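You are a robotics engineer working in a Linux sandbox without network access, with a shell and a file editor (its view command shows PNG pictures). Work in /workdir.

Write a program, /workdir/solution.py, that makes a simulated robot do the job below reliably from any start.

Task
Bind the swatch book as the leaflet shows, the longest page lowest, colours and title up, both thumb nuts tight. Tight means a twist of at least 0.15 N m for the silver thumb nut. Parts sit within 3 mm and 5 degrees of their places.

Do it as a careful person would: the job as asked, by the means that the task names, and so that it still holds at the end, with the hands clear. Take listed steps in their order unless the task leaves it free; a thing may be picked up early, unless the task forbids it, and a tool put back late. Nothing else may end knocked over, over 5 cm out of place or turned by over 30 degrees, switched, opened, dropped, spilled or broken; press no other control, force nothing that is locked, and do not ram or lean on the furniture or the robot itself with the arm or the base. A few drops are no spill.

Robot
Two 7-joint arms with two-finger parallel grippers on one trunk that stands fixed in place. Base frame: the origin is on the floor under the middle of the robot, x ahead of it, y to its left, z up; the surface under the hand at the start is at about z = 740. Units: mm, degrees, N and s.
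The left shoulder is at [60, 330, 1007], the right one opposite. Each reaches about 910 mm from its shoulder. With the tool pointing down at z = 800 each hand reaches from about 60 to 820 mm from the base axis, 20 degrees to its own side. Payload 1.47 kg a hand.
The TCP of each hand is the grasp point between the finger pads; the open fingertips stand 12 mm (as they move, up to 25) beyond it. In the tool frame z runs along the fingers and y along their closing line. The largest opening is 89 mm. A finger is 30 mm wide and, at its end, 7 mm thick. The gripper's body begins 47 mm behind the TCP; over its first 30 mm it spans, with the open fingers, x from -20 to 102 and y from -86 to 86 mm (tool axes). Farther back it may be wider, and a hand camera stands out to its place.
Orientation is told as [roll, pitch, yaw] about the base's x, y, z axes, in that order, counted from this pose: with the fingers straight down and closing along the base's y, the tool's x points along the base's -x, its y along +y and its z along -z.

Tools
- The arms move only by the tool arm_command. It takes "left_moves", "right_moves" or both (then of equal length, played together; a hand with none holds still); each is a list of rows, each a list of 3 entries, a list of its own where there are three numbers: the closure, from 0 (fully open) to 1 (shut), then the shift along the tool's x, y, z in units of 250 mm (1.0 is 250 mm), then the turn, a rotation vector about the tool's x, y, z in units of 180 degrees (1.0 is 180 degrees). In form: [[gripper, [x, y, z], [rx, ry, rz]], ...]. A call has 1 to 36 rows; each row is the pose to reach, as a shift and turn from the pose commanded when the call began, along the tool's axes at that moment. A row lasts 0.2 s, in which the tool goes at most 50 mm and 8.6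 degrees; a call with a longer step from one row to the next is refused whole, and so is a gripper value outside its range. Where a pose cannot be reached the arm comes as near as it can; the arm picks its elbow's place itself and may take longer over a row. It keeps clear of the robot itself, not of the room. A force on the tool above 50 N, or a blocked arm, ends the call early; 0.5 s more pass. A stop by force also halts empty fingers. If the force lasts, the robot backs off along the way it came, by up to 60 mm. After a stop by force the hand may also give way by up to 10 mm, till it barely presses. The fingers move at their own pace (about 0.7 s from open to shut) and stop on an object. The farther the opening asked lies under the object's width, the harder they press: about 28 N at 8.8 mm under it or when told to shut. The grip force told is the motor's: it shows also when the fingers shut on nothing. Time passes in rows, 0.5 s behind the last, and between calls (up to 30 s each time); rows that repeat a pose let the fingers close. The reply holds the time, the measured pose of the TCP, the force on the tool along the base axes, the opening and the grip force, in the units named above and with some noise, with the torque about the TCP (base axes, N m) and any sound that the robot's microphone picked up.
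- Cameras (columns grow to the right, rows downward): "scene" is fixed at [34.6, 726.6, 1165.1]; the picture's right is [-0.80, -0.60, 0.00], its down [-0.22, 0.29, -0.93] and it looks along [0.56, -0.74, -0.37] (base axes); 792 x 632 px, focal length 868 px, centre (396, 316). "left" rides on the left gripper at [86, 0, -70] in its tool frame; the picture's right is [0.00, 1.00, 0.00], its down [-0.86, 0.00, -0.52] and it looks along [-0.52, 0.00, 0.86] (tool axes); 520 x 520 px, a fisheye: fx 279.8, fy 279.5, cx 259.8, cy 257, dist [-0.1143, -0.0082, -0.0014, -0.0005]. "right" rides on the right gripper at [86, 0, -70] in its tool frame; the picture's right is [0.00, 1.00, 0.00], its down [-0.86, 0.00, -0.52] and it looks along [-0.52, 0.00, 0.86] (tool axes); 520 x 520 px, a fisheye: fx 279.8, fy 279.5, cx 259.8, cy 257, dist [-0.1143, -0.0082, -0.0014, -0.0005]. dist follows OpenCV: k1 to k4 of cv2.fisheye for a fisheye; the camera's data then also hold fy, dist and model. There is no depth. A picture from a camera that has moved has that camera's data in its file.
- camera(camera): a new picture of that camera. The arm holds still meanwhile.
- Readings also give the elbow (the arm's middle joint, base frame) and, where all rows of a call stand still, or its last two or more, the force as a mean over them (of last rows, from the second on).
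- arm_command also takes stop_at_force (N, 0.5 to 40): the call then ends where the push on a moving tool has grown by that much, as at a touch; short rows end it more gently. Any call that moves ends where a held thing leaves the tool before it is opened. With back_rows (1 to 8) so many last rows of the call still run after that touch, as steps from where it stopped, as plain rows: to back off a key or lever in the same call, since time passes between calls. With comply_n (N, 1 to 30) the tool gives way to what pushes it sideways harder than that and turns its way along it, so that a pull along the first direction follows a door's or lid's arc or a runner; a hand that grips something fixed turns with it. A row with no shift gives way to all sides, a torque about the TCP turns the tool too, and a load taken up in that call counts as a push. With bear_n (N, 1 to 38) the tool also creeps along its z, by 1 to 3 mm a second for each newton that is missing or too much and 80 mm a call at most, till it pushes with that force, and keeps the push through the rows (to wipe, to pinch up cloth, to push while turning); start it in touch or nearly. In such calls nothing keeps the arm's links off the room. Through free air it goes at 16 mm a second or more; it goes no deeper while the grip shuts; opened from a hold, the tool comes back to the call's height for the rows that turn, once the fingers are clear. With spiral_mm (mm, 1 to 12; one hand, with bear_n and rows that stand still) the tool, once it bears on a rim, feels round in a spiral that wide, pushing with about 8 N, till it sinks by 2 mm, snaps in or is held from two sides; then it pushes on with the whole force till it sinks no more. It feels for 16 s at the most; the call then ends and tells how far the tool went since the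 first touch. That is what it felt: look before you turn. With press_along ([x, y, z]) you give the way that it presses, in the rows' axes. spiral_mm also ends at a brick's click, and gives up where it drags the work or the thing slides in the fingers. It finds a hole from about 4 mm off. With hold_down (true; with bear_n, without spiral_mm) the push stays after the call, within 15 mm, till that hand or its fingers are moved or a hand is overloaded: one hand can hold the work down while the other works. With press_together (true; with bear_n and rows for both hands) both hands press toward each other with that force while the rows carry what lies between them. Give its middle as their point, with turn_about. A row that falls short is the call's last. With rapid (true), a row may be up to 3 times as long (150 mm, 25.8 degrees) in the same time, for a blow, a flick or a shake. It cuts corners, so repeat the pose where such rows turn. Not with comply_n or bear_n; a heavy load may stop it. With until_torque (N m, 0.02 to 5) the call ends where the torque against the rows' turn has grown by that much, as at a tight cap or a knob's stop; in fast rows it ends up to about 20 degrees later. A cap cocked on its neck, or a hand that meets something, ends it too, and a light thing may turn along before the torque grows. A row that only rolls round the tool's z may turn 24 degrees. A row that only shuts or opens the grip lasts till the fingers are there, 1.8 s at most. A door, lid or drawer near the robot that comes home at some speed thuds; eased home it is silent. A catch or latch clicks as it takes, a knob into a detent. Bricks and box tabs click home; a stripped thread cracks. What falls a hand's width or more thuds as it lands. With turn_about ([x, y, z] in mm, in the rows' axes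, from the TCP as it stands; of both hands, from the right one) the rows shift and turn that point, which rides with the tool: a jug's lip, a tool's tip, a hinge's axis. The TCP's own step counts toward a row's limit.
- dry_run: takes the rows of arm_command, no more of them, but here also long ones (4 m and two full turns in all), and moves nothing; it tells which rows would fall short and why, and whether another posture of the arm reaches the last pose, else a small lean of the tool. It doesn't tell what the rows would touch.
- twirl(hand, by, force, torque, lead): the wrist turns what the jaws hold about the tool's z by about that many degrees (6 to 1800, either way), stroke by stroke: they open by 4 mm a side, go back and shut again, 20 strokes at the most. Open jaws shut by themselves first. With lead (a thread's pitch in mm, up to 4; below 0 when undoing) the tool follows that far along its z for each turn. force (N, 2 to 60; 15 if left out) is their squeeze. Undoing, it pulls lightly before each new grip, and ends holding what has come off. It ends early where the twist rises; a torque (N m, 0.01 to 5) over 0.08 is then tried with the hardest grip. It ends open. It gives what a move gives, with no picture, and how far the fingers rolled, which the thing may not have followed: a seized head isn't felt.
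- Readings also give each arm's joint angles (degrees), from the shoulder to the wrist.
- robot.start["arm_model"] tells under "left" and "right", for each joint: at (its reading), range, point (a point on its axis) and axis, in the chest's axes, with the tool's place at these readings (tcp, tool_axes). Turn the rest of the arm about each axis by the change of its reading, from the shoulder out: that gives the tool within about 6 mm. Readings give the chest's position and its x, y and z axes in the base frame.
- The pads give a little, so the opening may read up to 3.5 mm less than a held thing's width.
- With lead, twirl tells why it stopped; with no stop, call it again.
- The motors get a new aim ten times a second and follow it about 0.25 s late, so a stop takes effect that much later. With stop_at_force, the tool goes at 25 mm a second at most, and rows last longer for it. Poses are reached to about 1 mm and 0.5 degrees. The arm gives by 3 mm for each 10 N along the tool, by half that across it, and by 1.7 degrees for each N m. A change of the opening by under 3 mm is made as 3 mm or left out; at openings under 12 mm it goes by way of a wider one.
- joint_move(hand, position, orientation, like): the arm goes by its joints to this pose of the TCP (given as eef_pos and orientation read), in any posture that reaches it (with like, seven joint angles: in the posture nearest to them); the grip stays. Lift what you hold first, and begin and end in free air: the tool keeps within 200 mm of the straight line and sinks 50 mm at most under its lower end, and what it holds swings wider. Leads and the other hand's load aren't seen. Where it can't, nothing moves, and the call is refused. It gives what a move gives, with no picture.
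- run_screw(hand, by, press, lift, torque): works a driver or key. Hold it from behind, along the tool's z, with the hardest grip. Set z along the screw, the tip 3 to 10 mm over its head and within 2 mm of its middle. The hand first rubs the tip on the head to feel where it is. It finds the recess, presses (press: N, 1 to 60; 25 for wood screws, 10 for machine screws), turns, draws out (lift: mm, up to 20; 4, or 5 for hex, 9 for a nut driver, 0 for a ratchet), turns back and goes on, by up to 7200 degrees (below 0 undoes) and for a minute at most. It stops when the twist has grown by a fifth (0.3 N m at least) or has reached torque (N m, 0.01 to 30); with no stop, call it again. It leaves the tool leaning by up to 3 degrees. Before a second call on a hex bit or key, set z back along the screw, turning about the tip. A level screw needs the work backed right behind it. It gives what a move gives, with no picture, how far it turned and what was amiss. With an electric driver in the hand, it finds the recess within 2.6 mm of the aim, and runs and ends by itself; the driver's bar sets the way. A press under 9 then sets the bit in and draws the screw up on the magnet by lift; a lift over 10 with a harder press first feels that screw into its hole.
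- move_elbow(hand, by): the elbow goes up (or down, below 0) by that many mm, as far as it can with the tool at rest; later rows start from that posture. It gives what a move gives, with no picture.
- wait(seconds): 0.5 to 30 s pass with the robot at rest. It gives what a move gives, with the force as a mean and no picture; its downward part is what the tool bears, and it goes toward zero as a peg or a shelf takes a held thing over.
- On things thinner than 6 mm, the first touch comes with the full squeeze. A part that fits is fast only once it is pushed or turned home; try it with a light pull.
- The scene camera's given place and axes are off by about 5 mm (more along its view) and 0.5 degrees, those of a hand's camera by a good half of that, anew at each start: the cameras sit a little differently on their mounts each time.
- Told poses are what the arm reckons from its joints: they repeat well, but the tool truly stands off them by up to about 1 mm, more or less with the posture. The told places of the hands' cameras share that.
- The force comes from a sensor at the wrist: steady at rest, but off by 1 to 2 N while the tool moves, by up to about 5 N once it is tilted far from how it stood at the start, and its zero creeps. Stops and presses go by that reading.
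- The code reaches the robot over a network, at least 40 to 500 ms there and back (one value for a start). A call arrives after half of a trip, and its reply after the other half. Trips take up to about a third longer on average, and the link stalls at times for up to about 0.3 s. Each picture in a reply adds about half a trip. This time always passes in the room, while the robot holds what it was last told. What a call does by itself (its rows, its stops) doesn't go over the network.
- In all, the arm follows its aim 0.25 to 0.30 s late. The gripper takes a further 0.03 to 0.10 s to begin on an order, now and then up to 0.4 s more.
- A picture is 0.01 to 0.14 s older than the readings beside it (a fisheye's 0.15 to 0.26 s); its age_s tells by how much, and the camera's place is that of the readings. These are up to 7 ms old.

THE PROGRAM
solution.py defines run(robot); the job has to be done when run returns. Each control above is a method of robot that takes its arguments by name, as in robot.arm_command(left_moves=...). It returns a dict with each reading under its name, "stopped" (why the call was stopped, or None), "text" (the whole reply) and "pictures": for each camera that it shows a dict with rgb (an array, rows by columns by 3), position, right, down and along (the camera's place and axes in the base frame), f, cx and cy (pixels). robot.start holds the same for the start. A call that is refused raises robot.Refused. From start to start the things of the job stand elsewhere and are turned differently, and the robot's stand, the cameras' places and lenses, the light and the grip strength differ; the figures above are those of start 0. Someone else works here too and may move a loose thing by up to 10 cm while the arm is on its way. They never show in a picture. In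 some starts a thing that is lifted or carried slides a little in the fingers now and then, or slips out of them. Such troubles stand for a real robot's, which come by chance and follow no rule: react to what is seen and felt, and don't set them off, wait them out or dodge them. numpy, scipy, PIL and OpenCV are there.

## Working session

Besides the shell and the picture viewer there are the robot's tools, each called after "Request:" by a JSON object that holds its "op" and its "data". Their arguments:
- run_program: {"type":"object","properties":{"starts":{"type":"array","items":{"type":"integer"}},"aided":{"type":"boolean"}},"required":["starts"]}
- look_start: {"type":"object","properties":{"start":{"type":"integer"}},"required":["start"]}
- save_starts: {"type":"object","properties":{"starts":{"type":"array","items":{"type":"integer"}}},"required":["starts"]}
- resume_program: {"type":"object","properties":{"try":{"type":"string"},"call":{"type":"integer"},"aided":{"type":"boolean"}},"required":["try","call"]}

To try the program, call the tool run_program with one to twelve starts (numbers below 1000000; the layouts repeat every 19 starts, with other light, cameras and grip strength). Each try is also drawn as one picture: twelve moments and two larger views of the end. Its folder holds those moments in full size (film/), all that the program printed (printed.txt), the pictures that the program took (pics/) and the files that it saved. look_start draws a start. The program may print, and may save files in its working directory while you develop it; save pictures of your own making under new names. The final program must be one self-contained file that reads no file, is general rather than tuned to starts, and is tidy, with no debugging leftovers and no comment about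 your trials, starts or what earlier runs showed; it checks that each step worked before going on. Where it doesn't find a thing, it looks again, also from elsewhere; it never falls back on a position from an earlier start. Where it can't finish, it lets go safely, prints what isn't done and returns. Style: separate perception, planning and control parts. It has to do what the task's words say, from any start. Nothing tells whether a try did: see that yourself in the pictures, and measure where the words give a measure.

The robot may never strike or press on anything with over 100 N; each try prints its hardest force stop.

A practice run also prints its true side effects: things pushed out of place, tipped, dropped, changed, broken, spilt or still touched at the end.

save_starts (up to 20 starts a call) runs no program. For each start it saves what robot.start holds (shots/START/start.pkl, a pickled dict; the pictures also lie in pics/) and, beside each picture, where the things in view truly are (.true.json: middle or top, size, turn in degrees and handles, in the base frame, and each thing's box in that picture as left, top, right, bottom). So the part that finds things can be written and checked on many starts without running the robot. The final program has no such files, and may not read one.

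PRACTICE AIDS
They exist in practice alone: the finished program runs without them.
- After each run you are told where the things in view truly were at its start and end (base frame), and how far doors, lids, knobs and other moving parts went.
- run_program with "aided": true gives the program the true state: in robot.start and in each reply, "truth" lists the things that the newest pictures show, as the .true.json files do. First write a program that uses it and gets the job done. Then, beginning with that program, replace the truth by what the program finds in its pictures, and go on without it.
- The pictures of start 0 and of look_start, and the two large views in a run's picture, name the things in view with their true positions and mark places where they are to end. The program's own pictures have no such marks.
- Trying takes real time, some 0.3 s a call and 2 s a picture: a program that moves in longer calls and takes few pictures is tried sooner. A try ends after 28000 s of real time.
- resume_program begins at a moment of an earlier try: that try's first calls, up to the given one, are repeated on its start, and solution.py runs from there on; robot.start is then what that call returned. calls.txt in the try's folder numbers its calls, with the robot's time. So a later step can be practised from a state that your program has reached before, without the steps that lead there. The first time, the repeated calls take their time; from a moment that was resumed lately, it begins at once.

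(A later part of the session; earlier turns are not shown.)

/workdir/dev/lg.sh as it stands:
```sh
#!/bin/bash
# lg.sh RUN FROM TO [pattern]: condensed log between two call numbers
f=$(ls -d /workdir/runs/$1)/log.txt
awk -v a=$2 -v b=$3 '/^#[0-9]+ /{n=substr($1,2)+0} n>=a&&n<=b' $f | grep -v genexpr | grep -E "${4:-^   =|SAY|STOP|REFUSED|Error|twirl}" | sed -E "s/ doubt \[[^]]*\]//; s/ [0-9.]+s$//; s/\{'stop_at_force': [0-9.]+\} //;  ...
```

```bash
cd /workdir/dev && W=175 ./lg.sh 013_start49 108 128 'SAY|=|set_jaws|feel|settle'; echo; W=175 ./lg.sh 013_start51 158 215 'SAY|=|set_jaws|feel'; echo;  W=175 ./lg.sh 013_start51 322 360 'SAY|=|set_jaws|feel'; echo; W=150 ./lg.sh 013_start40 400 470 'locate_book b|put_down pos'
```

```text
#108 t163 r 1 settle<take<pick pos [495.9 -261.3 800.3] rpy [-0.2 0.0 -103.2] w 66.8 F [-0.3 0.2 1.1] J [26 11 -17 134 6 35 -72]
#109 t164 r 1 settle<take<pick pos [496.0 -261.4 800.4] rpy [-0.2 0.0 -103.3] w 66.8 F [-0.2 0.3 0.9] J [26 11 -17 134 6 35 -72]
#110 t168 r 18 feel<take<pick pos [495.7 -261.5 774.1] rpy [-0.2 -0.1 -103.3] w 66.8 F [-0.6 -0.2 0.4] J [25 15 -16 134 8 31 -73]
#112 t170 r 1 set_jaws<take<pick pos [496.2 -262.3 777.8] rpy [-0.2 0.0 -103.3] w 50.7 F [-0.1 0.2 0.4] J [25 14 -16 134 8 31 -73]
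   = fit_plate<fit_load teal page [642.4 -98.5 798.4] yaw -99.9 tilt 2.1 out 1.00 marks 0.84 n 161 moved [-0.0 -0.6 -0.3]
   = fit_plate<sight_load book back [620.1 -80.8 754.2] yaw -100.1 tilt 0.0 out 0.94 marks 0.94 n 169 moved [0.6 0.4 0.2]
#122 t180 r 1 settle pos [628.1 -81.8 801.7] rpy [-2.0 -0.2 -99.9] w 50.7 F [-0.5 0.0 0.3] J [31 41 -10 86 9 55 -62]
#123 t181 r 1 settle pos [629.1 -82.4 803.0] rpy [-2.2 -0.1 -99.9] w 50.7 F [0.0 0.0 0.3] J [30 41 -10 85 9 55 -62]
#124 t183 r 20 feel pos [629.3 -82.1 796.3] rpy [-2.4 0.1 -99.9] w 50.7 F [-0.1 0.2 0.2] J [30 42 -9 85 9 55 -62] STOP stopped in row 8
SAY To thread the teal page: the teal page stands on a post

#159 t223 l 17 feel<take<pick pos [455.4 189.8 777.7] rpy [-0.1 -0.1 88.5] w 50.7 F [-0.3 -0.3 -0.3] J [36 11 -16 139 6 29 -76]
#161 t225 l 1 set_jaws<take<pick pos [455.6 189.7 780.3] rpy [0.0 0.2 88.8] w 35.3 F [0.4 -0.5 0.2] J [36 11 -16 139 6 30 -76]
   = fit_plate<fit_load pink page [509.8 1.8 797.5] yaw -88.7 tilt 0.5 out 0.98 marks 0.88 n 150 moved [0.6 -0.2 -0.0]
   = fit_plate<sight_load book back [482.9 -9.7 753.9] yaw -89.4 tilt 0.0 out 0.96 marks 0.96 n 118 moved [-0.8 0.6 -0.1]
#172 t239 l 19 feel pos [498.4 -9.8 787.8] rpy [-0.5 0.5 89.5] w 35.3 F [-0.2 0.0 0.1] J [48 29 -11 108 8 41 -58] STOP stopped in row 18
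#173 t240 l 1 set_jaws<let_go pos [498.4 -9.8 787.8] rpy [-0.5 0.5 89.5] w 43.7 F [0.1 0.0 -0.4] J [48 29 -11 108 8 41 -58]
   = best_plate_fit<locate pink page [499.4 -10.1 766.2] yaw -90.0 tilt 0.5 out 1.00 marks 0.72 n 176
   = fit_plate<locate_book book back [482.2 -9.5 752.3] yaw -89.4 tilt 0.1 out 0.95 marks 0.95 n 106 moved [-1.3 0.6 -1.7]
SAY To thread the pink page: the pink page doesn't lie on the stack
   = best_plate_fit<locate pink page [500.2 -10.7 767.3] yaw -90.2 tilt 2.4 out 1.00 marks 0.69 n 176
#185 t255 r 1 set_jaws<take<pick pos [499.1 -11.0 825.6] rpy [-0.2 -0.2 -90.0] w 50.7 F [0.2 -0.3 0.1] J [32 24 3 109 -2 46 -52]
#189 t262 r 17 feel<take<pick pos [500.8 -10.5 784.8] rpy [-0.2 -0.1 -90.5] w 50.7 F [-0.3 -0.4 1.1] J [32 28 3 110 -2 41 -51] STOP stopped in row 17
#191 t264 r 1 set_jaws<take<pick pos [500.4 -9.7 787.6] rpy [0.1 -0.3 -90.4] w 34.7 F [1.0 0.5 1.5] J [32 28 3 110 -3 41 -51]
   = fit_plate<fit_load pink page [509.9 -20.8 795.0] yaw -89.2 tilt 1.0 out 1.00 marks 0.91 n 143 moved [0.7 0.2 -1.0]
   = fit_plate<sight_load book back [483.9 -11.6 754.4] yaw -90.3 tilt 0.0 out 0.84 marks 0.84 n 141 moved [1.8 -2.0 -0.2]
#204 t279 r 19 feel pos [499.6 -10.5 788.0] rpy [-0.9 -0.2 -90.4] w 34.7 F [0.4 0.1 0.8] J [31 28 4 109 -2 42 -51] STOP stopped in row 19
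#205 t280 r 1 set_jaws<let_go pos [499.5 -10.5 787.9] rpy [-0.9 -0.2 -90.4] w 44.0 F [0.1 -0.1 0.0] J [31 28 4 109 -2 42 -51]
   = best_plate_fit<locate pink page [499.7 -11.5 766.7] yaw -90.2 tilt 2.1 out 1.00 marks 0.66 n 176
   = fit_plate<locate_book book back [483.7 -11.9 754.4] yaw -90.2 tilt 0.1 out 0.95 marks 0.95 n 155 moved [-0.4 -0.4 0.4]
   = best_plate_fit<locate cover [562.7 -209.7 763.9] yaw -90.7 tilt 0.4 out 0.69 marks 1.00 n 248
#213 t288 r 1 set_jaws<take<pick pos [564.0 -209.2 821.1] rpy [0.1 0.1 -90.8] w 42.8 F [0.3 0.0 0.0] J [12 20 0 116 0 43 -75]

   = best_nut_fit<examine_nut [612.3 3.9 762.1] yaw -5.5 tilt 3.5 out 1.00 marks 0.93 n 120
   = fit_nut<examine_nut [612.3 3.9 762.2] yaw -5.5 tilt 0.0 out 1.00 marks 0.97 n 120 moved [0.0 -0.0 0.1]
#327 t627 r 1 set_jaws<take<pick<fetch_nut pos [608.3 2.8 842.7] rpy [0.1 0.0 -8.7] w 40.3 F [0.5 -0.2 0.2] J [15 42 22 79 -16 61 -130]
#331 t634 r 16 feel<take<pick<fetch_nut pos [611.9 4.3 777.3] rpy [-0.2 0.1 -15.1] w 40.3 F [0.4 -0.2 0.3] J [17 48 19 79 -18 54 -123]
#333 t636 r 1 set_jaws<take<pick<fetch_nut pos [612.0 4.1 778.6] rpy [-0.2 0.1 -15.1] w 14.3 F [0.3 -0.2 0.2] J [17 48 19 79 -18 55 -123]
SAY To tighten the right thumb nut: the thumb nut isn't in the fingers
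   = best_plate_fit<locate cover [505.5 -10.1 770.2] yaw -88.7 tilt 0.7 out 0.96 marks 1.00 n 248
   = fit_plate<locate_book book back [486.2 -11.3 754.8] yaw -88.8 tilt 0.2 out 0.90 marks 0.90 n 154 moved [0.9 -0.7 0.8]
   = fit_nut<nut_height [507.4 -60.8 783.9] yaw -88.8 tilt 0.1 out 0.37 marks 0.10 n 60 moved [-0.4 0.0 -0.9]
   = fit_nut<nut_height [507.1 -60.9 788.3] yaw -88.8 tilt 0.0 out 0.19 marks 0.30 n 60 moved [-0.6 -0.0 0.5]
   = fit_nut<nut_height [507.1 -60.8 788.4] yaw -88.8 tilt 0.0 out 0.19 marks 0.30 n 60 moved [-0.6 0.1 -2.4]
   = nut_candidates<find_nuts [(1.39 [572.0 47.0]) (1.34 [522.0 35.0]) (1.32 [523.0 57.0]) (0.68 [609.0 -394.0]) (0.66 [641.0 -313.0]) (0.65 [519.0 -303.0]) (0.64 [494.0 -226.
   = best_nut_fit<examine_nut [572.2 44.9 761.0] yaw 157.9 tilt 2.2 out 0.96 marks 0.97 n 120
   = fit_nut<examine_nut [572.3 44.9 760.9] yaw 157.9 tilt 0.0 out 0.99 marks 1.00 n 120 moved [0.1 -0.0 -0.1]

   = fit_plate<locate_book book back [646.6 50.9 754.2] yaw -77.3 tilt 0.1 out 0.97 marks 0.97 n 95 moved [0.4 -1.2 0.2]
   = fit_plate<locate_book book back [646.5 51.9 754.4] yaw -78.3 tilt 0.1 out 0.79 marks 0.79 n 154 moved [0.5 -0.2 0.4]
   = fit_plate<locate_book book back [688.3 89.6 754.5] yaw -77.3 tilt 0.1 out 0.72 marks 0.72 n 151 moved [0.6 -0.7 0.5]
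   = fit_plate<locate_book book back [688.5 89.7 754.6] yaw -77.2 tilt 0.0 out 0.79 marks 0.79 n 154 moved [0.5 -0.2 0.6]
   = fit_plate<locate_book book back [687.5 90.4 754.5] yaw -76.9 tilt 0.0 out 0.79 marks 0.79 n 154 moved [0.4 0.0 0.5]
   = fit_plate<locate_book book back [687.6 90.2 754.4] yaw -76.9 tilt 0.1 out 0.79 marks 0.79 n 151 moved [0.6 -0.6 0.4]
```

```bash
cd /workdir/dev && W=230 ./lg.sh 013_start50 0 465 'nut_cand|best_nut'; W=175 ./lg.sh 013_start50 455 545 'SAY|best_nut|held_nut|set_jaws|feel' | grep -v hold_book
```

```text
   = nut_candidates<survey [(1.3 [647.0 370.0]) (0.94 [589.0 393.0])]
   = nut_candidates<find_nuts [(0.79 [642.0 368.0]) (0.78 [566.0 331.0]) (0.64 [545.0 -183.0]) (0.63 [824.0 -189.0]) (0.63 [607.0 -81.0]) (0.62 [553.0 142.0]) (0.62 [796.0 -180.0]) (0.61 [685.0 280.0]) (0.6 [421.0 417.0]) (0.58 [7
   = best_nut_fit<examine_nut None
   = best_nut_fit<examine_nut None
   = best_nut_fit<examine_nut None
   = best_nut_fit<examine_nut None
   = best_nut_fit<examine_nut None
   = best_nut_fit<examine_nut None
   = nut_candidates<find_nuts [(1.37 [644.0 366.0]) (0.66 [644.0 171.0]) (0.66 [353.0 22.0]) (0.66 [621.0 -80.0]) (0.63 [433.0 421.0]) (0.62 [558.0 -181.0]) (0.61 [337.0 354.0]) (0.6 [551.0 58.0]) (0.58 [604.0 542.0]) (0.57 [525.0
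   = best_nut_fit<examine_nut None
   = best_nut_fit<examine_nut None
   = best_nut_fit<examine_nut None
   = best_nut_fit<examine_nut None
   = best_nut_fit<examine_nut None
   = best_nut_fit<examine_nut None
   = nut_candidates<find_nuts [(1.22 [643.0 368.0]) (0.73 [667.0 396.0]) (0.69 [568.0 340.0]) (0.69 [392.0 102.0]) (0.67 [684.0 540.0]) (0.66 [754.0 -21.0]) (0.66 [784.0 54.0]) (0.66 [759.0 -42.0]) (0.65 [736.0 65.0]) (0.64 [507.0
   = best_nut_fit<examine_nut None
   = best_nut_fit<examine_nut None
   = best_nut_fit<examine_nut None
   = best_nut_fit<examine_nut None
   = best_nut_fit<examine_nut [389.5 108.2 755.2] yaw -177.2 tilt 54.2 out 0.79 marks 0.88 n 120
   = best_nut_fit<examine_nut [389.5 108.2 755.2] yaw -177.2 tilt 54.2 out 0.79 marks 0.88 n 120
   = best_nut_fit<examine_nut [389.4 108.2 755.6] yaw -177.7 tilt 55.6 out 0.77 marks 1.00 n 120
   = best_nut_fit<examine_nut [389.4 108.2 755.6] yaw -177.7 tilt 55.6 out 0.77 marks 1.00 n 120
   = best_nut_fit<examine_nut [440.6 119.9 760.3] yaw 122.9 tilt 4.6 out 1.00 marks 0.88 n 120
   = best_nut_fit<examine_nut [644.4 366.6 760.7] yaw -148.3 tilt 5.4 out 0.99 marks 1.00 n 120
   = best_nut_fit<examine_nut [463.5 225.9 760.6] yaw -121.3 tilt 4.5 out 0.90 marks 1.00 n 120
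   = best_nut_fit<examine_nut [463.5 225.9 760.6] yaw -121.3 tilt 4.5 out 0.90 marks 1.00 n 120
#459 t1015 r 1 set_jaws<take<pick<fetch_nut pos [463.3 225.1 842.9] rpy [-0.1 0.3 13.8] w 39.6 F [-0.4 -0.3 0.3] J [38 55 28 58 -24 71 -129]
#463 t1024 r 16 feel<take<pick<fetch_nut pos [463.3 226.4 775.6] rpy [-0.1 0.0 -59.8] w 39.6 F [-0.6 -0.1 0.6] J [45 58 16 61 -15 62 -59]
#465 t1027 r 1 set_jaws<take<pick<fetch_nut pos [463.2 226.5 776.5] rpy [-0.1 0.0 -59.8] w 13.5 F [-0.6 0.2 0.1] J [44 58 16 61 -15 62 -59]
SAY To tighten the right thumb nut: the thumb nut isn't in the fingers
SAY While recovering: it found no way there; nothing moved
   = best_nut_fit<examine_nut [540.3 270.3 760.7] yaw 151.1 tilt 4.9 out 1.00 marks 0.90 n 120
   = best_nut_fit<examine_nut [540.5 270.3 760.6] yaw -3.2 tilt 4.5 out 0.96 marks 0.93 n 120
#491 t1073 l 1 set_jaws<take<pick<fetch_nut pos [540.7 270.6 841.1] rpy [0.3 0.0 33.2] w 40.5 F [-0.8 -0.3 -0.9] J [-2 12 9 123 -3 44 -137]
#495 t1084 l 16 feel<take<pick<fetch_nut pos [540.1 270.6 775.1] rpy [0.2 0.0 -180.0] w 40.5 F [-0.2 -0.9 -0.8] J [13 20 -6 125 4 33 3]
#497 t1087 l 1 set_jaws<take<pick<fetch_nut pos [539.9 270.2 777.0] rpy [-0.1 0.1 179.8] w 24.0 F [-0.4 -0.4 -1.1] J [13 20 -6 125 4 34 4]
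#501 t1096 l 20 feel<put_down<lay_aside<fetch_nut pos [463.6 225.3 776.9] rpy [-0.1 0.3 163.6] w 24.0 F [-0.1 -0.6 -0.8] J [17 10 -2 140 0 28 -2] STOP stopped in row 17
#502 t1097 l 1 set_jaws<let_go<put_down<lay_aside<fetch_nut pos [463.6 225.3 776.9] rpy [-0.1 0.3 163.6] w 33.3 F [-0.7 -0.5 -1.4] J [17 10 -2 140 0 28 -2]
   = best_nut_fit<examine_nut [464.0 225.2 760.6] yaw 11.1 tilt 2.9 out 0.99 marks 1.00 n 120
#514 t1119 r 1 set_jaws<take<pick<fetch_nut pos [464.0 225.3 842.3] rpy [-0.1 0.1 13.8] w 39.9 F [-0.8 -0.4 0.3] J [35 57 36 58 -31 72 -126]
#517 t1128 r 16 feel<take<pick<fetch_nut pos [463.8 225.4 775.4] rpy [-0.1 0.0 -59.9] w 39.9 F [-1.0 -0.3 0.4] J [41 59 23 61 -22 62 -56]
#519 t1130 r 1 set_jaws<take<pick<fetch_nut pos [464.0 225.4 776.6] rpy [0.0 0.0 -59.9] w 23.1 F [-0.8 -0.2 0.2] J [41 59 23 61 -22 63 -56]
#523 t1144 r 18 feel<gauge_nut<start_nut pos [582.3 118.2 798.5] rpy [-0.1 -0.2 85.7] w 23.1 F [-0.9 0.0 0.6] J [48 56 -14 61 13 63 129] STOP stopped in row 17
   = fit_held_nut<fit_load [582.0 117.2 784.5] yaw 85.7 tilt 4.2 out 0.63 marks 1.00 n 50 held [1.1 0.3 14.0]
   = fit_held_nut<fit_load [589.2 87.1 806.0] yaw 83.5 tilt 4.0 out 0.74 marks 1.00 n 48 held [1.1 0.1 14.0]
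#534 t1156 r 10 feel<start_nut pos [589.2 88.0 807.2] rpy [0.2 0.3 83.0] w 23.1 F [-1.2 -0.4 1.0] J [47 52 -15 66 13 62 129] STOP stopped in row 5
   = fit_held_nut<fit_load [588.6 86.0 793.0] yaw 83.0 tilt 4.6 out 0.65 marks 1.00 n 50 held [1.0 0.4 14.0]
```

```bash
cd /workdir/dev; wc -l p*.py; cat build.sh; cat p0_geometry.py
```

```text
  166 p0_geometry.py
  457 p1_perception.py
  245 p2_planning.py
  598 p3_control.py
 1466 total
#!/bin/bash
# build.sh [final | extra dev files]
cd /workdir/dev
if [ "$1" = final ]; then cat p0_geometry.py p1_perception.py p2_planning.py p3_control.py > ../solution.py
else cat p0_geometry.py p1_perception.py p2_planning.py p3_control.py wrap.py "$@" > ../solution.py; fi
python -m py_compile ../solution.py && wc -l ../solution.py
"""Binds a swatch book: four pages and a cover go over the posts of the back, then two thumb nuts.

Units are mm, degrees and N. A part's frame has its origin in the middle of its top face and z up;
a plate's x runs along its length and its y towards the spine.
"""
from dataclasses import dataclass, field
from itertools import product

import cv2
import numpy as np
from scipy.ndimage import gaussian_filter1d
from scipy.spatial.transform import Rotation

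# ======================================================================================
# Geometry
# ======================================================================================

X, Y, Z = np.eye(3)
DOWN = np.diag([-1.0, 1.0, -1.0])  # the tool's axes with the fingers straight down, at no yaw


def unit(v):
    return v / np.maximum(np.linalg.norm(v, axis=-1, keepdims=True), 1e-9)


def turn(axis, degrees):
    return Rotation.from_rotvec(np.asarray(axis, float) * degrees, degrees=True).as_matrix()


def heading(v):
    return float(np.degrees(np.arctan2(v[1], v[0])))


def wrapped(degrees):
    return (degrees + 180.0) % 360.0 - 180.0


def angle_between(a, b):
    return float(np.degrees(np.arctan2(np.linalg.norm(np.cross(a, b)), a @ b)))


def shortest_turn(a, b):
    """The smallest rotation that takes direction a to direction b."""
    return turn(unit(np.cross(a, b)), angle_between(a, b))


class Pose:
    """A rigid placement. `a @ b` composes two poses; `a @ points` places points."""

    def __init__(self, R=np.eye(3), t=(0.0, 0.0, 0.0)):
        self.R, self.t = np.array(R, float), np.array(t, float)

    def __matmul__(self, other):
        if isinstance(other, Pose):
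            return Pose(self.R @ other.R, self.R @ other.t + self.t)
        return np.asarray(other, float) @ self.R.T + self.t

    def inv(self):
        return Pose(self.R.T, -self.R.T @ self.t)

    def moved(self, shift):
        return Pose(self.R, self.t + shift)

    def at_height(self, z):
        return Pose(self.R, [self.t[0], self.t[1], z])

    def nudged(self, step):
        """Shifted by step[:3] and turned by the rotation vector step[3:6], both in its own frame."""
        return self @ Pose(turn(step[3:6], 1.0), step[:3])

    def turned(self, R, about):
        return Pose(R @ self.R, about + R @ (self.t - about))

    def levelled(self):
        return Pose(turn(Z, self.yaw), self.t)

    @property
    def yaw(self):
        return heading(self.R[:, 0])

    @property
    def tilt(self):
        return angle_between(self.R[:, 2], Z)


@dataclass
class Box:
    pose: Pose
    low: tuple
    high: tuple

    def hides(self, eye, points):
        """Which of the points lie behind this box, seen from the eye."""
        to_box = self.pose.inv()
        start, way = to_box @ eye, (points - eye) @ self.pose.R
        way = np.where(np.abs(way) < 1e-9, 1e-9, way)
        a, b = (np.array(self.low) - start) / way, (np.array(self.high) - start) / way
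        enter, leave = np.minimum(a, b).max(-1), np.maximum(a, b).min(-1)
        return (enter < leave) & (leave > 0) & (enter < 1)

    def distance(self, points):
        local = self.pose.inv() @ points
        return np.linalg.norm(local - np.clip(local, self.low, self.high), axis=-1)

    def points(self):
        return self.pose @ list(product(*np.linspace(self.low, self.high, 4).T))


# ======================================================================================
# The parts and the gripper
# ======================================================================================

@dataclass(frozen=True)
class Part:
    name: str
    look: str
    width: float
    thickness: float
    length: float = 150.0
    corner: float = 4.0
    spine: float = 13.0

    def holes(self):
        """The middles of the two holes (of the two posts, for the back) in the top face."""
        y = self.width / 2 - self.spine
        return np.array([[-POST_SPAN / 2, y, 0.0], [POST_SPAN / 2, y, 0.0]])

    def box(self, pose, margin=0.0):
        half = np.array([self.length, self.width]) / 2 + margin
        return Box(pose, (*-half, -self.thickness), (*half, 0.0))


BOARD = Part("project board", "board", 300.0, 8.0, length=720.0, corner=1.0)
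BACK = Part("book back", "wood", 71.0, 6.0, length=156.0, corner=5.0, spine=15.0)
PAGES = [Part("blue page", "blue", 59.0, 3.0), Part("teal page", "teal", 51.0, 3.0),
         Part("orange page", "orange", 43.0, 3.0), Part("pink page", "pink", 35.0, 3.0)]
COVER = Part("cover", "black", 27.0, 4.0)
LEAVES = PAGES + [COVER]
NUT = Part("thumb nut", "light", 24.0, 14.0, length=24.0)
POST_SPAN, POST_HEIGHT, POST_RADIUS, HOLE_RADIUS = 100.0, 25.0, 3.0, 3.7
NUT_FACE_RADIUS, NUT_BORE, NUT_PITCH = 11.7, 3.1, 1.0
POST_TIP = 3.0  # the unthreaded end of a post, which a nut slips over
RAIL_HEIGHT, RAIL_SPAN = 11.0, 90.0
TABLE_Z = 740.0
BOARD_Z = TABLE_Z + BOARD.thickness

MAX_OPENING = 88.8


def finger_reach(opening):
    """How far the fingertips stand beyond the TCP; they swing on 55 mm links."""
    sideways = 35.5 - (MAX_OPENING - opening) / 2
    return float(np.sqrt(55.0 ** 2 - sideways ** 2)) - 30.2


def gripper_boxes(tool, opening):
    """Body, camera, fingers and links of a gripper as boxes."""
    half, tip = opening / 2, finger_reach(opening)
    boxes = [Box(tool, (-40, -60, -260), (45, 60, -52)), Box(tool, (60, -22, -100), (110, 22, -85))]
    for side in (-1, 1):
        for x, y, z in (((-16.5, 16.5), (half - 1, half + 9), (tip - 18, tip + 1)),
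                        ((-17, 17), (half - 1, half + 15), (tip - 45, tip - 18)),
                        ((-22, 22), (half - 3, half + 50), (-55, tip - 45))):
            low, high = sorted((side * y[0], side * y[1]))
            boxes.append(Box(tool, (x[0], low, z[0]), (x[1], high, z[1])))
    return boxes
```

```bash
cd /workdir/dev; cat p1_perception.py | head -520
```

```text
# ======================================================================================
# Perception: pictures
# ======================================================================================

HUES = {"blue": 247.0, "teal": 205.0, "orange": 60.0, "pink": 10.0}

# The title in the middle of the cover, 1 mm to a character, with the spine at the top.
TITLE = np.float32([[".:+#".index(ink) for ink in line] for line in reversed([
    "..................................................................",
    ".............:++...................................+#:............",
    ".............+#+:.........................+#+.....:##+............",
    "............:++::........................:+++.....+++:............",
    "...:+:......++++:........................++::....:+++:............",
    "...+#:......+++:.........................++::....:#++.............",
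    "....:......:##+:.......:................:##+:..:.:#+:....::...:...",
    "..:++:+++#+:#####:....++..+::++:++.:###+####++##++#+##::###:.##:..",
    "..:#+:####+:#+++#:...:#+..++:++:#++++++.:+:.:+++++#+#+:++++::##...",
    "..:#+:##++::##+++....+##:.+++#+:+##+::+.:+..:+...+#++::+#+::+##+..",
    "..:#++#+++++#+##:...:+:+++##+##+:.++:+++##+:+#+:+##:+++##::+++##:.",
    "..:####::####++##:..+++#####+:#+..:##+##:+#########:+#######+###:.",
    "...::::..::.:..::.....:+:................................:...:+:..",
    "..................................................................",
])])


def camera_pose(picture):
    axes = np.array([picture["right"], picture["down"], picture["along"]], float).T
    left, _, right = np.linalg.svd(axes)
    return Pose(left @ right, picture["position"])


def look_map(rgb, look):
    """A picture that is high where a surface of that look is."""
    red, green, blue = np.moveaxis(rgb, -1, 0)
    light, redness, yellowness = (red + green + blue) / 3, red - green, (red + green) / 2 - blue
    if look in HUES:
        c, s = np.cos(np.radians(HUES[look])), np.sin(np.radians(HUES[look]))
        return np.maximum(c * redness + s * yellowness - 0.7 * np.abs(c * yellowness - s * redness), 0)
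    if look == "black":
        # Where it shines it is as light as the board, but still a little redder.
        return 2 * np.clip(redness, -10, 10) - light - np.maximum(np.hypot(redness, yellowness) - 15, 0)
    return {"wood": 0.5 * light + 0.7 * yellowness, "board": -light, "light": light}[look]


class View:
    """One picture of a hand camera, with the tool's pose and the boxes that stand in front of it."""

    def __init__(self, picture, correction, tool, blockers):
        self.tool = tool
        self.told = camera_pose(picture)
        self.pose = self.told @ correction
        self.rgb = np.asarray(picture["rgb"], np.float32)
        self.focal = np.array([picture["f"], picture["fy"]], float)
        self.centre = np.array([picture["cx"], picture["cy"]], float)
        self.distortion = np.array(picture["dist"], float)
        self.blockers = list(blockers)
        self._maps = {}

    def map(self, look):
        if look not in self._maps:
            self._maps[look] = look_map(self.rgb, look).astype(np.float32)
        return self._maps[look]

    def project(self, points, pose=None):
        pose = pose or self.pose
        q = (points - pose.t) @ pose.R
        radial = np.maximum(np.hypot(q[..., 0], q[..., 1]), 1e-9)
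        angle = np.minimum(np.arctan2(radial, q[..., 2]), 1.4)
        bent = angle * np.polyval([*self.distortion[::-1], 1.0], angle ** 2)
        return q[..., :2] * (bent / radial)[..., None] * self.focal + self.centre

    def sees(self, points, blockers=()):
        seen = np.linalg.norm(self.project(points) - self.centre, axis=-1) < 0.475 * len(self.rgb)
        for box in [*self.blockers, *blockers]:
            seen &= ~box.hides(self.pose.t, points)
        return seen

    def values(self, look, points):
        return sample(self.map(look), self.project(points))

    def pixels_per_mm(self, point):
        return self.focal[0] / np.linalg.norm(point - self.pose.t)


def sample(image, pixels):
    pixels = pixels.astype(np.float32)
    return cv2.remap(image, pixels[..., 0], pixels[..., 1], cv2.INTER_CUBIC, borderMode=cv2.BORDER_REPLICATE)


def grid(pose, length, width, step):
    """Points over a rectangle in the pose's xy plane; columns run along x, rows along y."""
    x, y = np.meshgrid(np.arange(-length / 2, length / 2 + 1e-6, step), np.arange(-width / 2, width / 2 + 1e-6, step))
    return pose @ np.stack([x, y, np.zeros_like(x)], -1)


def pattern_scores(view, pattern, step, pose, reach):
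    """How well a pattern of light in the pose's plane fits when shifted by up to `reach` (x, y) mm."""
    size = (np.array(pattern.shape[::-1]) - 1 + 2 * np.ceil(np.asarray(reach) / step)) * step
    return cv2.matchTemplate(view.values("light", grid(pose, *size, step)), pattern, cv2.TM_CCOEFF_NORMED)


def best_shift(scores, step):
    """The highest score, and its shift from the middle of the scores in mm."""
    row, column = np.unravel_index(np.argmax(scores[1:-1, 1:-1]), np.array(scores.shape) - 2)
    near = scores[row:row + 3, column:column + 3]
    cell = np.array([column + parabola_top(*near[1]), row + parabola_top(*near[:, 1])]) + 1
    return float(near[1, 1]), np.append(cell - (np.array(scores.shape[::-1]) - 1) / 2, 0.0) * step


def parabola_top(before, top, after):
    return np.clip(0.5 * (before - after) / np.minimum(before - 2 * top + after, -1e-6), -1, 1)


# ======================================================================================
# Perception: fitting a part's edges to pictures
# ======================================================================================

@dataclass
class Contour:
    """Edge points of a part in its own frame. `sign` is 1 where the look map falls outwards, 0 where
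    it may go either way; `group` tells the outline (0) from holes (1)."""
    points: np.ndarray
    normals: np.ndarray
    sign: np.ndarray
    group: np.ndarray

    def only(self, keep):
        return Contour(self.points[keep], self.normals[keep], self.sign[keep], self.group[keep])

    def tangents(self):
        return np.cross(Z, self.normals)


def circle(count):
    angles = (np.arange(count) + 0.5) * 2 * np.pi / count
    return np.stack([np.cos(angles), np.sin(angles), np.zeros(count)], -1)


def plate_contour(plate, eye):
    """The edges of a plate that tell its place, for an eye given in the plate's frame."""
    points, normals = [], []
    margin = 0.2 if plate in PAGES else 0.0  # a page's colour stops just short of its rim
    for normal, out, span in ((X, plate.length, plate.width), (Y, plate.width, plate.length)):
        free = span / 2 - plate.corner - 1
        along = np.linspace(-free, free, int(np.clip(free, 12, 60)))[:, None] * np.cross(Z, normal)
        for side in (-1, 1):
            points.append(side * normal * (out / 2 - margin) + along)
            normals.append(np.tile(side * normal, (len(along), 1)))
    outline = sum(map(len, points))
    if plate in LEAVES:
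        for hole in plate.holes():
            points.append(hole + HOLE_RADIUS * circle(16))
            normals.append(-circle(16))
    points, normals = np.vstack(points), np.vstack(normals)
    group = (np.arange(len(points)) >= outline).astype(int)
    sign = np.ones(len(points))
    if plate is COVER:
        # Its side faces are black like its top, so its edge is where the side face ends.
        side_seen = ((eye - points) * normals).sum(-1) > 0
        points[side_seen & (group == 0), 2] = -plate.thickness
        sign[group == 1] = 0
    return Contour(points, normals, sign, group)


@dataclass
class Matches:
    """Edges found in one view, each across its contour point's line in the picture."""
    view: View
    points: np.ndarray
    pixels: np.ndarray
    across: np.ndarray
    weights: np.ndarray
    group: np.ndarray

    def misses(self, pose, camera=None):
        return ((self.view.project(pose @ self.points, camera) - self.pixels) * self.across).sum(-1)


def match_edges(view, look, contour, tangents, pose, reach, weakest):
    """Looks for an edge within `reach` pixels of each contour point."""
    at = view.project(pose @ contour.points)
    along = unit(view.project(pose @ (contour.points + 0.1 * tangents)) - at)
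    across = np.stack([-along[:, 1], along[:, 0]], -1)
    outward = view.project(pose @ (contour.points + 0.1 * contour.normals)) - at
    across *= np.where((across * outward).sum(-1) < 0, -1.0, 1.0)[:, None]
    offsets = np.arange(-np.ceil(reach) - 3, np.ceil(reach) + 3.1, 0.5)
    line = at[:, None] + offsets[:, None] * across[:, None]
    spread = np.where(contour.group == 0, 1.0, 0.4)[:, None, None] * along[:, None]
    profile = np.mean([sample(view.map(look), line + k * spread) for k in (-2, -1, 0, 1, 2)], 0)
    fall = -2 * gaussian_filter1d(profile, 1.4, axis=1, order=1, mode="nearest")
    fall = np.where(contour.sign[:, None] == 0, np.abs(fall), fall * contour.sign[:, None])
    peak = (fall >= np.roll(fall, 1, 1)) & (fall > np.roll(fall, -1, 1)) & (np.abs(offsets) <= reach)
    best = np.argmax(np.where(peak, fall * (1 - 0.5 * (offsets / reach) ** 2), -1), 1).clip(1, len(offsets) - 2)
    rows = np.arange(len(at))
    fraction = parabola_top(fall[rows, best - 1], fall[rows, best], fall[rows, best + 1])
    weights = np.where(peak[rows, best], np.clip(fall[rows, best] / weakest - 0.5, 0, 1), 0)
    return Matches(view, contour.points, at + (offsets[best] + 0.5 * fraction)[:, None] * across, across,
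                   weights, contour.group)


def match_title(view, pose, reach):
    """Finds each third of the cover's title, and tells it as strong edges to all four sides."""
    found = []
    ways = np.tile([[1.0, 0.0], [-1.0, 0.0], [0.0, 1.0], [0.0, -1.0]], (6, 1))
    for k, third in enumerate(np.hsplit(cv2.resize(TITLE, None, fx=2, fy=2), 3)):
        middle = np.array([(k - 1) * TITLE.shape[1] / 3, 0.0, 0.0])
        if view.sees(pose @ middle):
            score, shift = best_shift(pattern_scores(view, third, 0.5, pose @ Pose(t=middle), [reach + 1] * 2), 0.5)
            same = np.ones((len(ways), 1))
            found.append(Matches(view, same * middle, same * view.project(pose @ (middle + shift)), ways,
                                 same[:, 0] * np.clip(5 * score - 2.5, 0, 1), same[:, 0] * 2))
    return found


def match_plate(view, plate, pose, reach, blockers=()):
    contour = plate_contour(plate, pose.inv() @ view.pose.t)
    contour = contour.only(view.sees(pose @ contour.points, blockers))
    found = match_title(view, pose, reach) if plate is COVER else []
    if len(contour.points) >= 8 and (plate is not COVER or reach <= 2):  # the cover's edges are faint
        found.append(match_edges(view, plate.look, contour, contour.tangents(), pose,
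                                 max(reach * view.pixels_per_mm(pose.t), 2.0), 2.0 if plate is COVER else 6.0))
    return found


def match_nut(view, pose, reach, blockers=()):
    """The rim and the bore of the face of a nut that is turned towards the view."""
    if angle_between(pose.R[:, 2], view.pose.t - pose.t) > 70:
        return []
    rim, bore = circle(40), circle(20)
    group = np.repeat([0, 1], [len(rim), len(bore)])
    contour = Contour(np.vstack([NUT_FACE_RADIUS * rim, NUT_BORE * bore]), np.vstack([rim, -bore]), 1.0 * group, group)
    contour = contour.only(view.sees(pose @ contour.points, blockers))
    if len(contour.points) < 8:
        return []
    return [match_edges(view, "light", contour, contour.tangents(), pose,
                        max(reach * view.pixels_per_mm(pose.t), 2.0), 4.0)]


def robust_solve(misses, weights, start, sigma, scale, rounds=3):
    """Gauss-Newton on pixel misses, with Cauchy weights and a prior that holds the unknowns near zero."""
    x, sigma = np.array(start, float), np.asarray(sigma, float)
    for _ in range(rounds):
        miss = misses(x)
        jacobian = np.stack([(misses(x + 1e-3 * e) - miss) * 1e3 for e in np.eye(len(x))], -1)
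        w = weights / (1 + (miss / scale) ** 2) / max(scale, 0.7) ** 2
        normal = jacobian.T @ (w[:, None] * jacobian) + np.diag(sigma ** -2.0)
        x -= np.linalg.solve(normal, jacobian.T @ (w * miss) + x / sigma ** 2)
    return x, np.sqrt(np.diag(np.linalg.inv(normal)))


@dataclass
class Fit:
    """A fitted pose, the shares of the outline and of the marks (holes or title) that were found, the
    number of contour points in sight, and the uncertainty of each coordinate."""
    pose: Pose
    outline: float
    marks: float
    count: int
    doubt: np.ndarray


def fit_edges(views, match, guess, sigma, first_reach):
    """Moves a guessed pose onto the edges that match(view, pose, reach) finds, with an ever shorter reach."""
    x = np.zeros(7)
    for reach in [r for r in (12, 8, 5, 5, 3, 2) if r <= first_reach] + [1.2, 0.8, 0.6]:
        found = [m for view in views for m in match(view, guess.nudged(x), reach)]
        if not found:
            return Fit(guess, 0.0, 0.0, 0, np.full(6, np.inf))

        def misses(x):
            # The last unknown is the blur's spread of all edges.
            return np.concatenate([m.misses(guess.nudged(x)) + x[6] for m in found])

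        weights = np.concatenate([m.weights for m in found])
        x, doubt = robust_solve(misses, weights, x, [*sigma, 0.25], max(0.5, 0.6 * reach))
    hit = weights * (np.abs(misses(x)) < 0.9)
    group = np.concatenate([m.group for m in found])
    shares = [float(hit[group == g].mean()) if (group == g).any() else 0.0 for g in (0, group.max())]
    return Fit(guess.nudged(x), *shares, len(hit), doubt[:6])


FREE = (20, 20, 10, 8, 8, 10)


def fit_plate(views, plate, guess, sigma=FREE, reach=5.0, blockers=()):
    if plate is COVER:  # too narrow for its roll to show
        sigma = np.minimum(sigma, (np.inf, np.inf, np.inf, 1.0, np.inf, np.inf))
    return fit_edges(views, lambda view, pose, r: match_plate(view, plate, pose, r, blockers), guess, sigma, reach)


def fit_nut(views, guess, sigma, reach=2.0):
    return fit_edges(views, match_nut, guess, sigma, reach)


def fit_camera_mount(views, plate, guess):
    """The correction of a hand camera's told pose that makes all views of a lying plate agree.

    Returns it with the plate's pose and the smallest share of edges that a view then finds."""
    x = np.zeros(13)
    sigma = [20, 20, 10, 3, 3, 10, 5, 5, 5, 1, 1, 1, 0.25]
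    for reach in (8, 5, 3, 2, 1.2, 0.8, 0.8):
        for view in views:
            view.pose = view.told @ Pose().nudged(x[6:12])
        found = [m for view in views for m in match_plate(view, plate, guess.nudged(x), reach)]

        def misses(x):
            pose, correction = guess.nudged(x), Pose().nudged(x[6:12])
            return [m.misses(pose, m.view.told @ correction) + x[12] for m in found]

        weights = np.concatenate([m.weights for m in found])
        x, _ = robust_solve(lambda x: np.concatenate(misses(x)), weights, x, sigma, max(0.7, 0.6 * reach))
    agreement = min(np.mean(m.weights * (np.abs(miss) < 1.5)) for m, miss in zip(found, misses(x)))
    return Pose().nudged(x[6:12]), guess.nudged(x), float(agreement)


# ======================================================================================
# Perception: searching for parts
# ======================================================================================

def merged_values(views, look, points):
    """The look at each point, from the nearest view that sees it; neutral where none does."""
    values, nearest = np.full(points.shape[:2], np.nan, np.float32), np.full(points.shape[:2], np.inf)
    for view in views:
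        distance = np.where(view.sees(points), np.linalg.norm(points - view.pose.t, axis=-1), np.inf)
        values = np.where(distance < nearest, view.values(look, points), values)
        nearest = np.minimum(nearest, distance)
    seen = np.isfinite(nearest)
    return np.where(seen, values, np.median(values[seen]) if seen.any() else 0.0).astype(np.float32)


def peaks(scores, apart, count):
    """Rows and columns of the highest scores that lie some cells apart."""
    tops = np.argwhere(scores >= cv2.dilate(scores, np.ones((2 * apart + 1,) * 2, np.uint8)))
    return [tuple(top) for top in tops[np.argsort(-scores[tuple(tops.T)])[:count]]]


def plate_scores(values, plate, yaw, step):
    """How well a plate with that yaw fits at each cell of a top view."""
    def mean(image, where):
        return cv2.filter2D(image, -1, np.float32(where / where.sum()), borderType=cv2.BORDER_REPLICATE)

    span = 2 * step * np.ceil(np.hypot(plate.length, plate.width) / 2 / step + 4)
    x, y, _ = np.moveaxis(np.abs(grid(Pose(turn(Z, -yaw)), span, span, step)), -1, 0)
    beyond = np.maximum(x - plate.length / 2, y - plate.width / 2) / step
    if plate is COVER:  # a light bar in an even, dark face
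        face, title = beyond < -0.8, (x < TITLE.shape[1] / 2 - 2) & (y < 4)
        level = mean(values, face)
        return (mean(values, title) - level) / (np.sqrt(np.abs(mean(values ** 2, face) - level ** 2)) + 0.1 * level + 3)
    return mean(values, (beyond < 0) & (beyond > -5)) - mean(values, (beyond > 0) & (beyond < 3))


def plate_candidates(views, plate, area, size, count=3):
    """Level poses, within a rectangle of that size in the area's plane, where the plate may lie."""
    step, yaws = (4.0, np.arange(-30, 31, 1.5)) if plate is BOARD else (2.5, np.arange(0, 180, 4))
    points = grid(area, *size, step)
    values = merged_values(views, "light" if plate is COVER else plate.look, points)
    scores = np.stack([plate_scores(values, plate, yaw, step) for yaw in yaws])
    return [Pose(area.R @ turn(Z, yaws[scores[:, row, column].argmax()]), points[row, column])
            for row, column in peaks(scores.max(0), 8, count)]


def has_colour(views, plate, pose):
    """Whether a page's face shows its own hue, or the face of another plate none of the pages' hues."""
    points = grid(pose, plate.length - 10, plate.width - 10, 3.0)
    hues = np.hstack([[view.values(look, points)[view.sees(points)] for look in HUES] for view in views])
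    if not hues.size:
        return False
    if plate in PAGES:
        return np.mean((hues.argmax(0) == list(HUES).index(plate.look)) & (hues.max(0) > 20)) > 0.7
    return np.mean(hues.max(0) > 85) < 0.1


def post_contrast(views, pose):
    """How much the back's posts stand out from what lies beside them, if it has this pose."""
    contrasts = []
    for view, foot in product(views, BACK.holes()):
        line = pose @ (foot + np.linspace(0.15, 0.9, 8)[:, None] * POST_HEIGHT * Z)
        aside = 2 * POST_RADIUS * unit(np.cross(view.pose.t - line[0], Z))
        left, middle, right = sample(view.rgb, view.project(np.stack([line - aside, line, line + aside])))
        if view.sees(line).all():
            contrasts.append(np.minimum(*(np.linalg.norm(middle - side, axis=-1) for side in (left, right))).mean())
    return float(np.mean(contrasts)) if contrasts else 0.0


def best_plate_fit(views, plate, guess, sigma, reach):
    """The better fit near a guess, either way round; None if the plate isn't there."""
    def merit(fit):
        marks = post_contrast(views, fit.pose) / 200 if plate is BACK else fit.marks / (1 if plate is COVER else 3)
        return fit.outline + marks

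    fits = [fit_plate(views, plate, guess @ Pose(turn(Z, half_turn)), sigma, reach) for half_turn in (0, 180)]
    fits = [fit for fit in fits if fit.count > 40 and (fit.marks if plate is COVER else fit.outline) > 0.68
            and has_colour(views, plate, fit.pose)]
    return max(fits, key=merit, default=None)


def nut_pattern(radius):
    """A nut's face at 1 mm to a cell: light, with a dark bore, on a darker ground."""
    distance = np.linalg.norm(grid(Pose(), 2 * radius, 2 * radius, 1.0), axis=-1)
    return (np.clip(distance - NUT_BORE + 0.5, 0, 1) - 0.5 * np.clip(distance - NUT.width / 2 + 0.5, 0, 1)).astype(np.float32)


def nut_candidates(views, area, size, count):
    """Points of the area's plane where a nut may be, likeliest first."""
    points = grid(area, *size, 1.0)
    scores = np.zeros(points.shape[:2], np.float32)
    for view in views:
        seen = cv2.resize(view.sees(points[::4, ::4]).astype(np.uint8), scores.shape[::-1])
        whole, bore = (pattern_scores(view, nut_pattern(radius), 1.0, area, np.array(size) / 2) for radius in (16, 8))
        scores = np.maximum(scores, (whole + 0.5 * bore) * cv2.erode(seen, np.ones((25, 25), np.uint8)))
    return [(float(scores[cell]), points[cell]) for cell in peaks(scores, 20, count)]


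def best_nut_fit(views, near, reach):
    """The nut near a point, upright or tilted; None if there is none."""
    pattern, guesses = nut_pattern(14), []
    leans = [(0, 0)] + list(product((20, 40, 55, 70, 88), range(0, 360, 30)))
    for (tilt, way), ground in product(leans, (TABLE_Z, TABLE_Z + 4, BOARD_Z)):
        R = turn(Z, way) @ turn(Y, tilt)
        height = ground + NUT.thickness * R[2, 2] + NUT.width / 2 * np.sin(np.radians(tilt))
        for ahead in np.arange(-reach, reach + 1, 6.0) if tilt else (0.0,):
            plane = Pose(R, near + ahead * turn(Z, way)[:, 0]).at_height(height)
            facing = [v for v in views if angle_between(R[:, 2], v.pose.t - plane.t) < 65 and v.sees(plane.t)]
            if facing:
                scores = sum(pattern_scores(v, pattern, 1.0, plane, (4 if tilt else reach, reach)) for v in facing)
                score, shift = best_shift(scores / (len(facing) + 0.3), 1.0)
                guesses.append((score, plane @ Pose(t=shift)))
    guesses.sort(key=lambda guess: -guess[0])
    fits = [fit_nut(views, guess, (5, 5, 5, 20, 20, 20)) for _, guess in guesses[:4]]
    return max((fit for fit in fits if fit.marks > 0.7 and fit.outline > 0.55),
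               key=lambda fit: (fit.outline + fit.marks) * fit.count ** 0.25, default=None)


def fit_held_nut(view, guess):
    """The nut between the fingers. One view doesn't tell how deep it sits, so that stays as guessed."""
    face = Pose(view.tool.R @ DOWN, guess.t)
    _, shift = best_shift(pattern_scores(view, nut_pattern(8), 1.0, face, (12, 3)), 1.0)
    square, tilted = (fit_nut([view], face @ Pose(t=shift), (3, 3, 0.05, 0.1, tilt, 0.1), 3) for tilt in (0.1, 8))
    return tilted if angle_between(tilted.pose.R[:, 2], face.R[:, 2]) > 3.5 else square


def search_plate(views, plate, area, size):
    """The plate anywhere in a rectangle of that size round the area's origin, or None."""
    fits = []
    for z in (BOARD_Z + plate.thickness,) + (() if plate is BACK else (BOARD_Z + RAIL_HEIGHT + plate.thickness,)):
        for guess in plate_candidates(views, plate, area.at_height(z), size):
            view = min(views, key=lambda v: np.linalg.norm(v.pose.t - guess.t) + 1e3 * (not v.sees(guess.t)))
            fits.append(best_plate_fit([view], plate, guess, (20, 20, 4, 4, 2, 10), 8))
    return max(filter(None, fits), key=lambda fit: fit.outline + fit.marks, default=None)


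def search_board(views, area):
    guess = plate_candidates(views, BOARD, area, (1300, 760), 1)[0]
    shares = [fit_plate([view], BOARD, guess, (30, 30, 4, 0.5, 0.5, 5), 12).outline for view in views]
    return guess if np.mean(shares) > 0.75 else None
```

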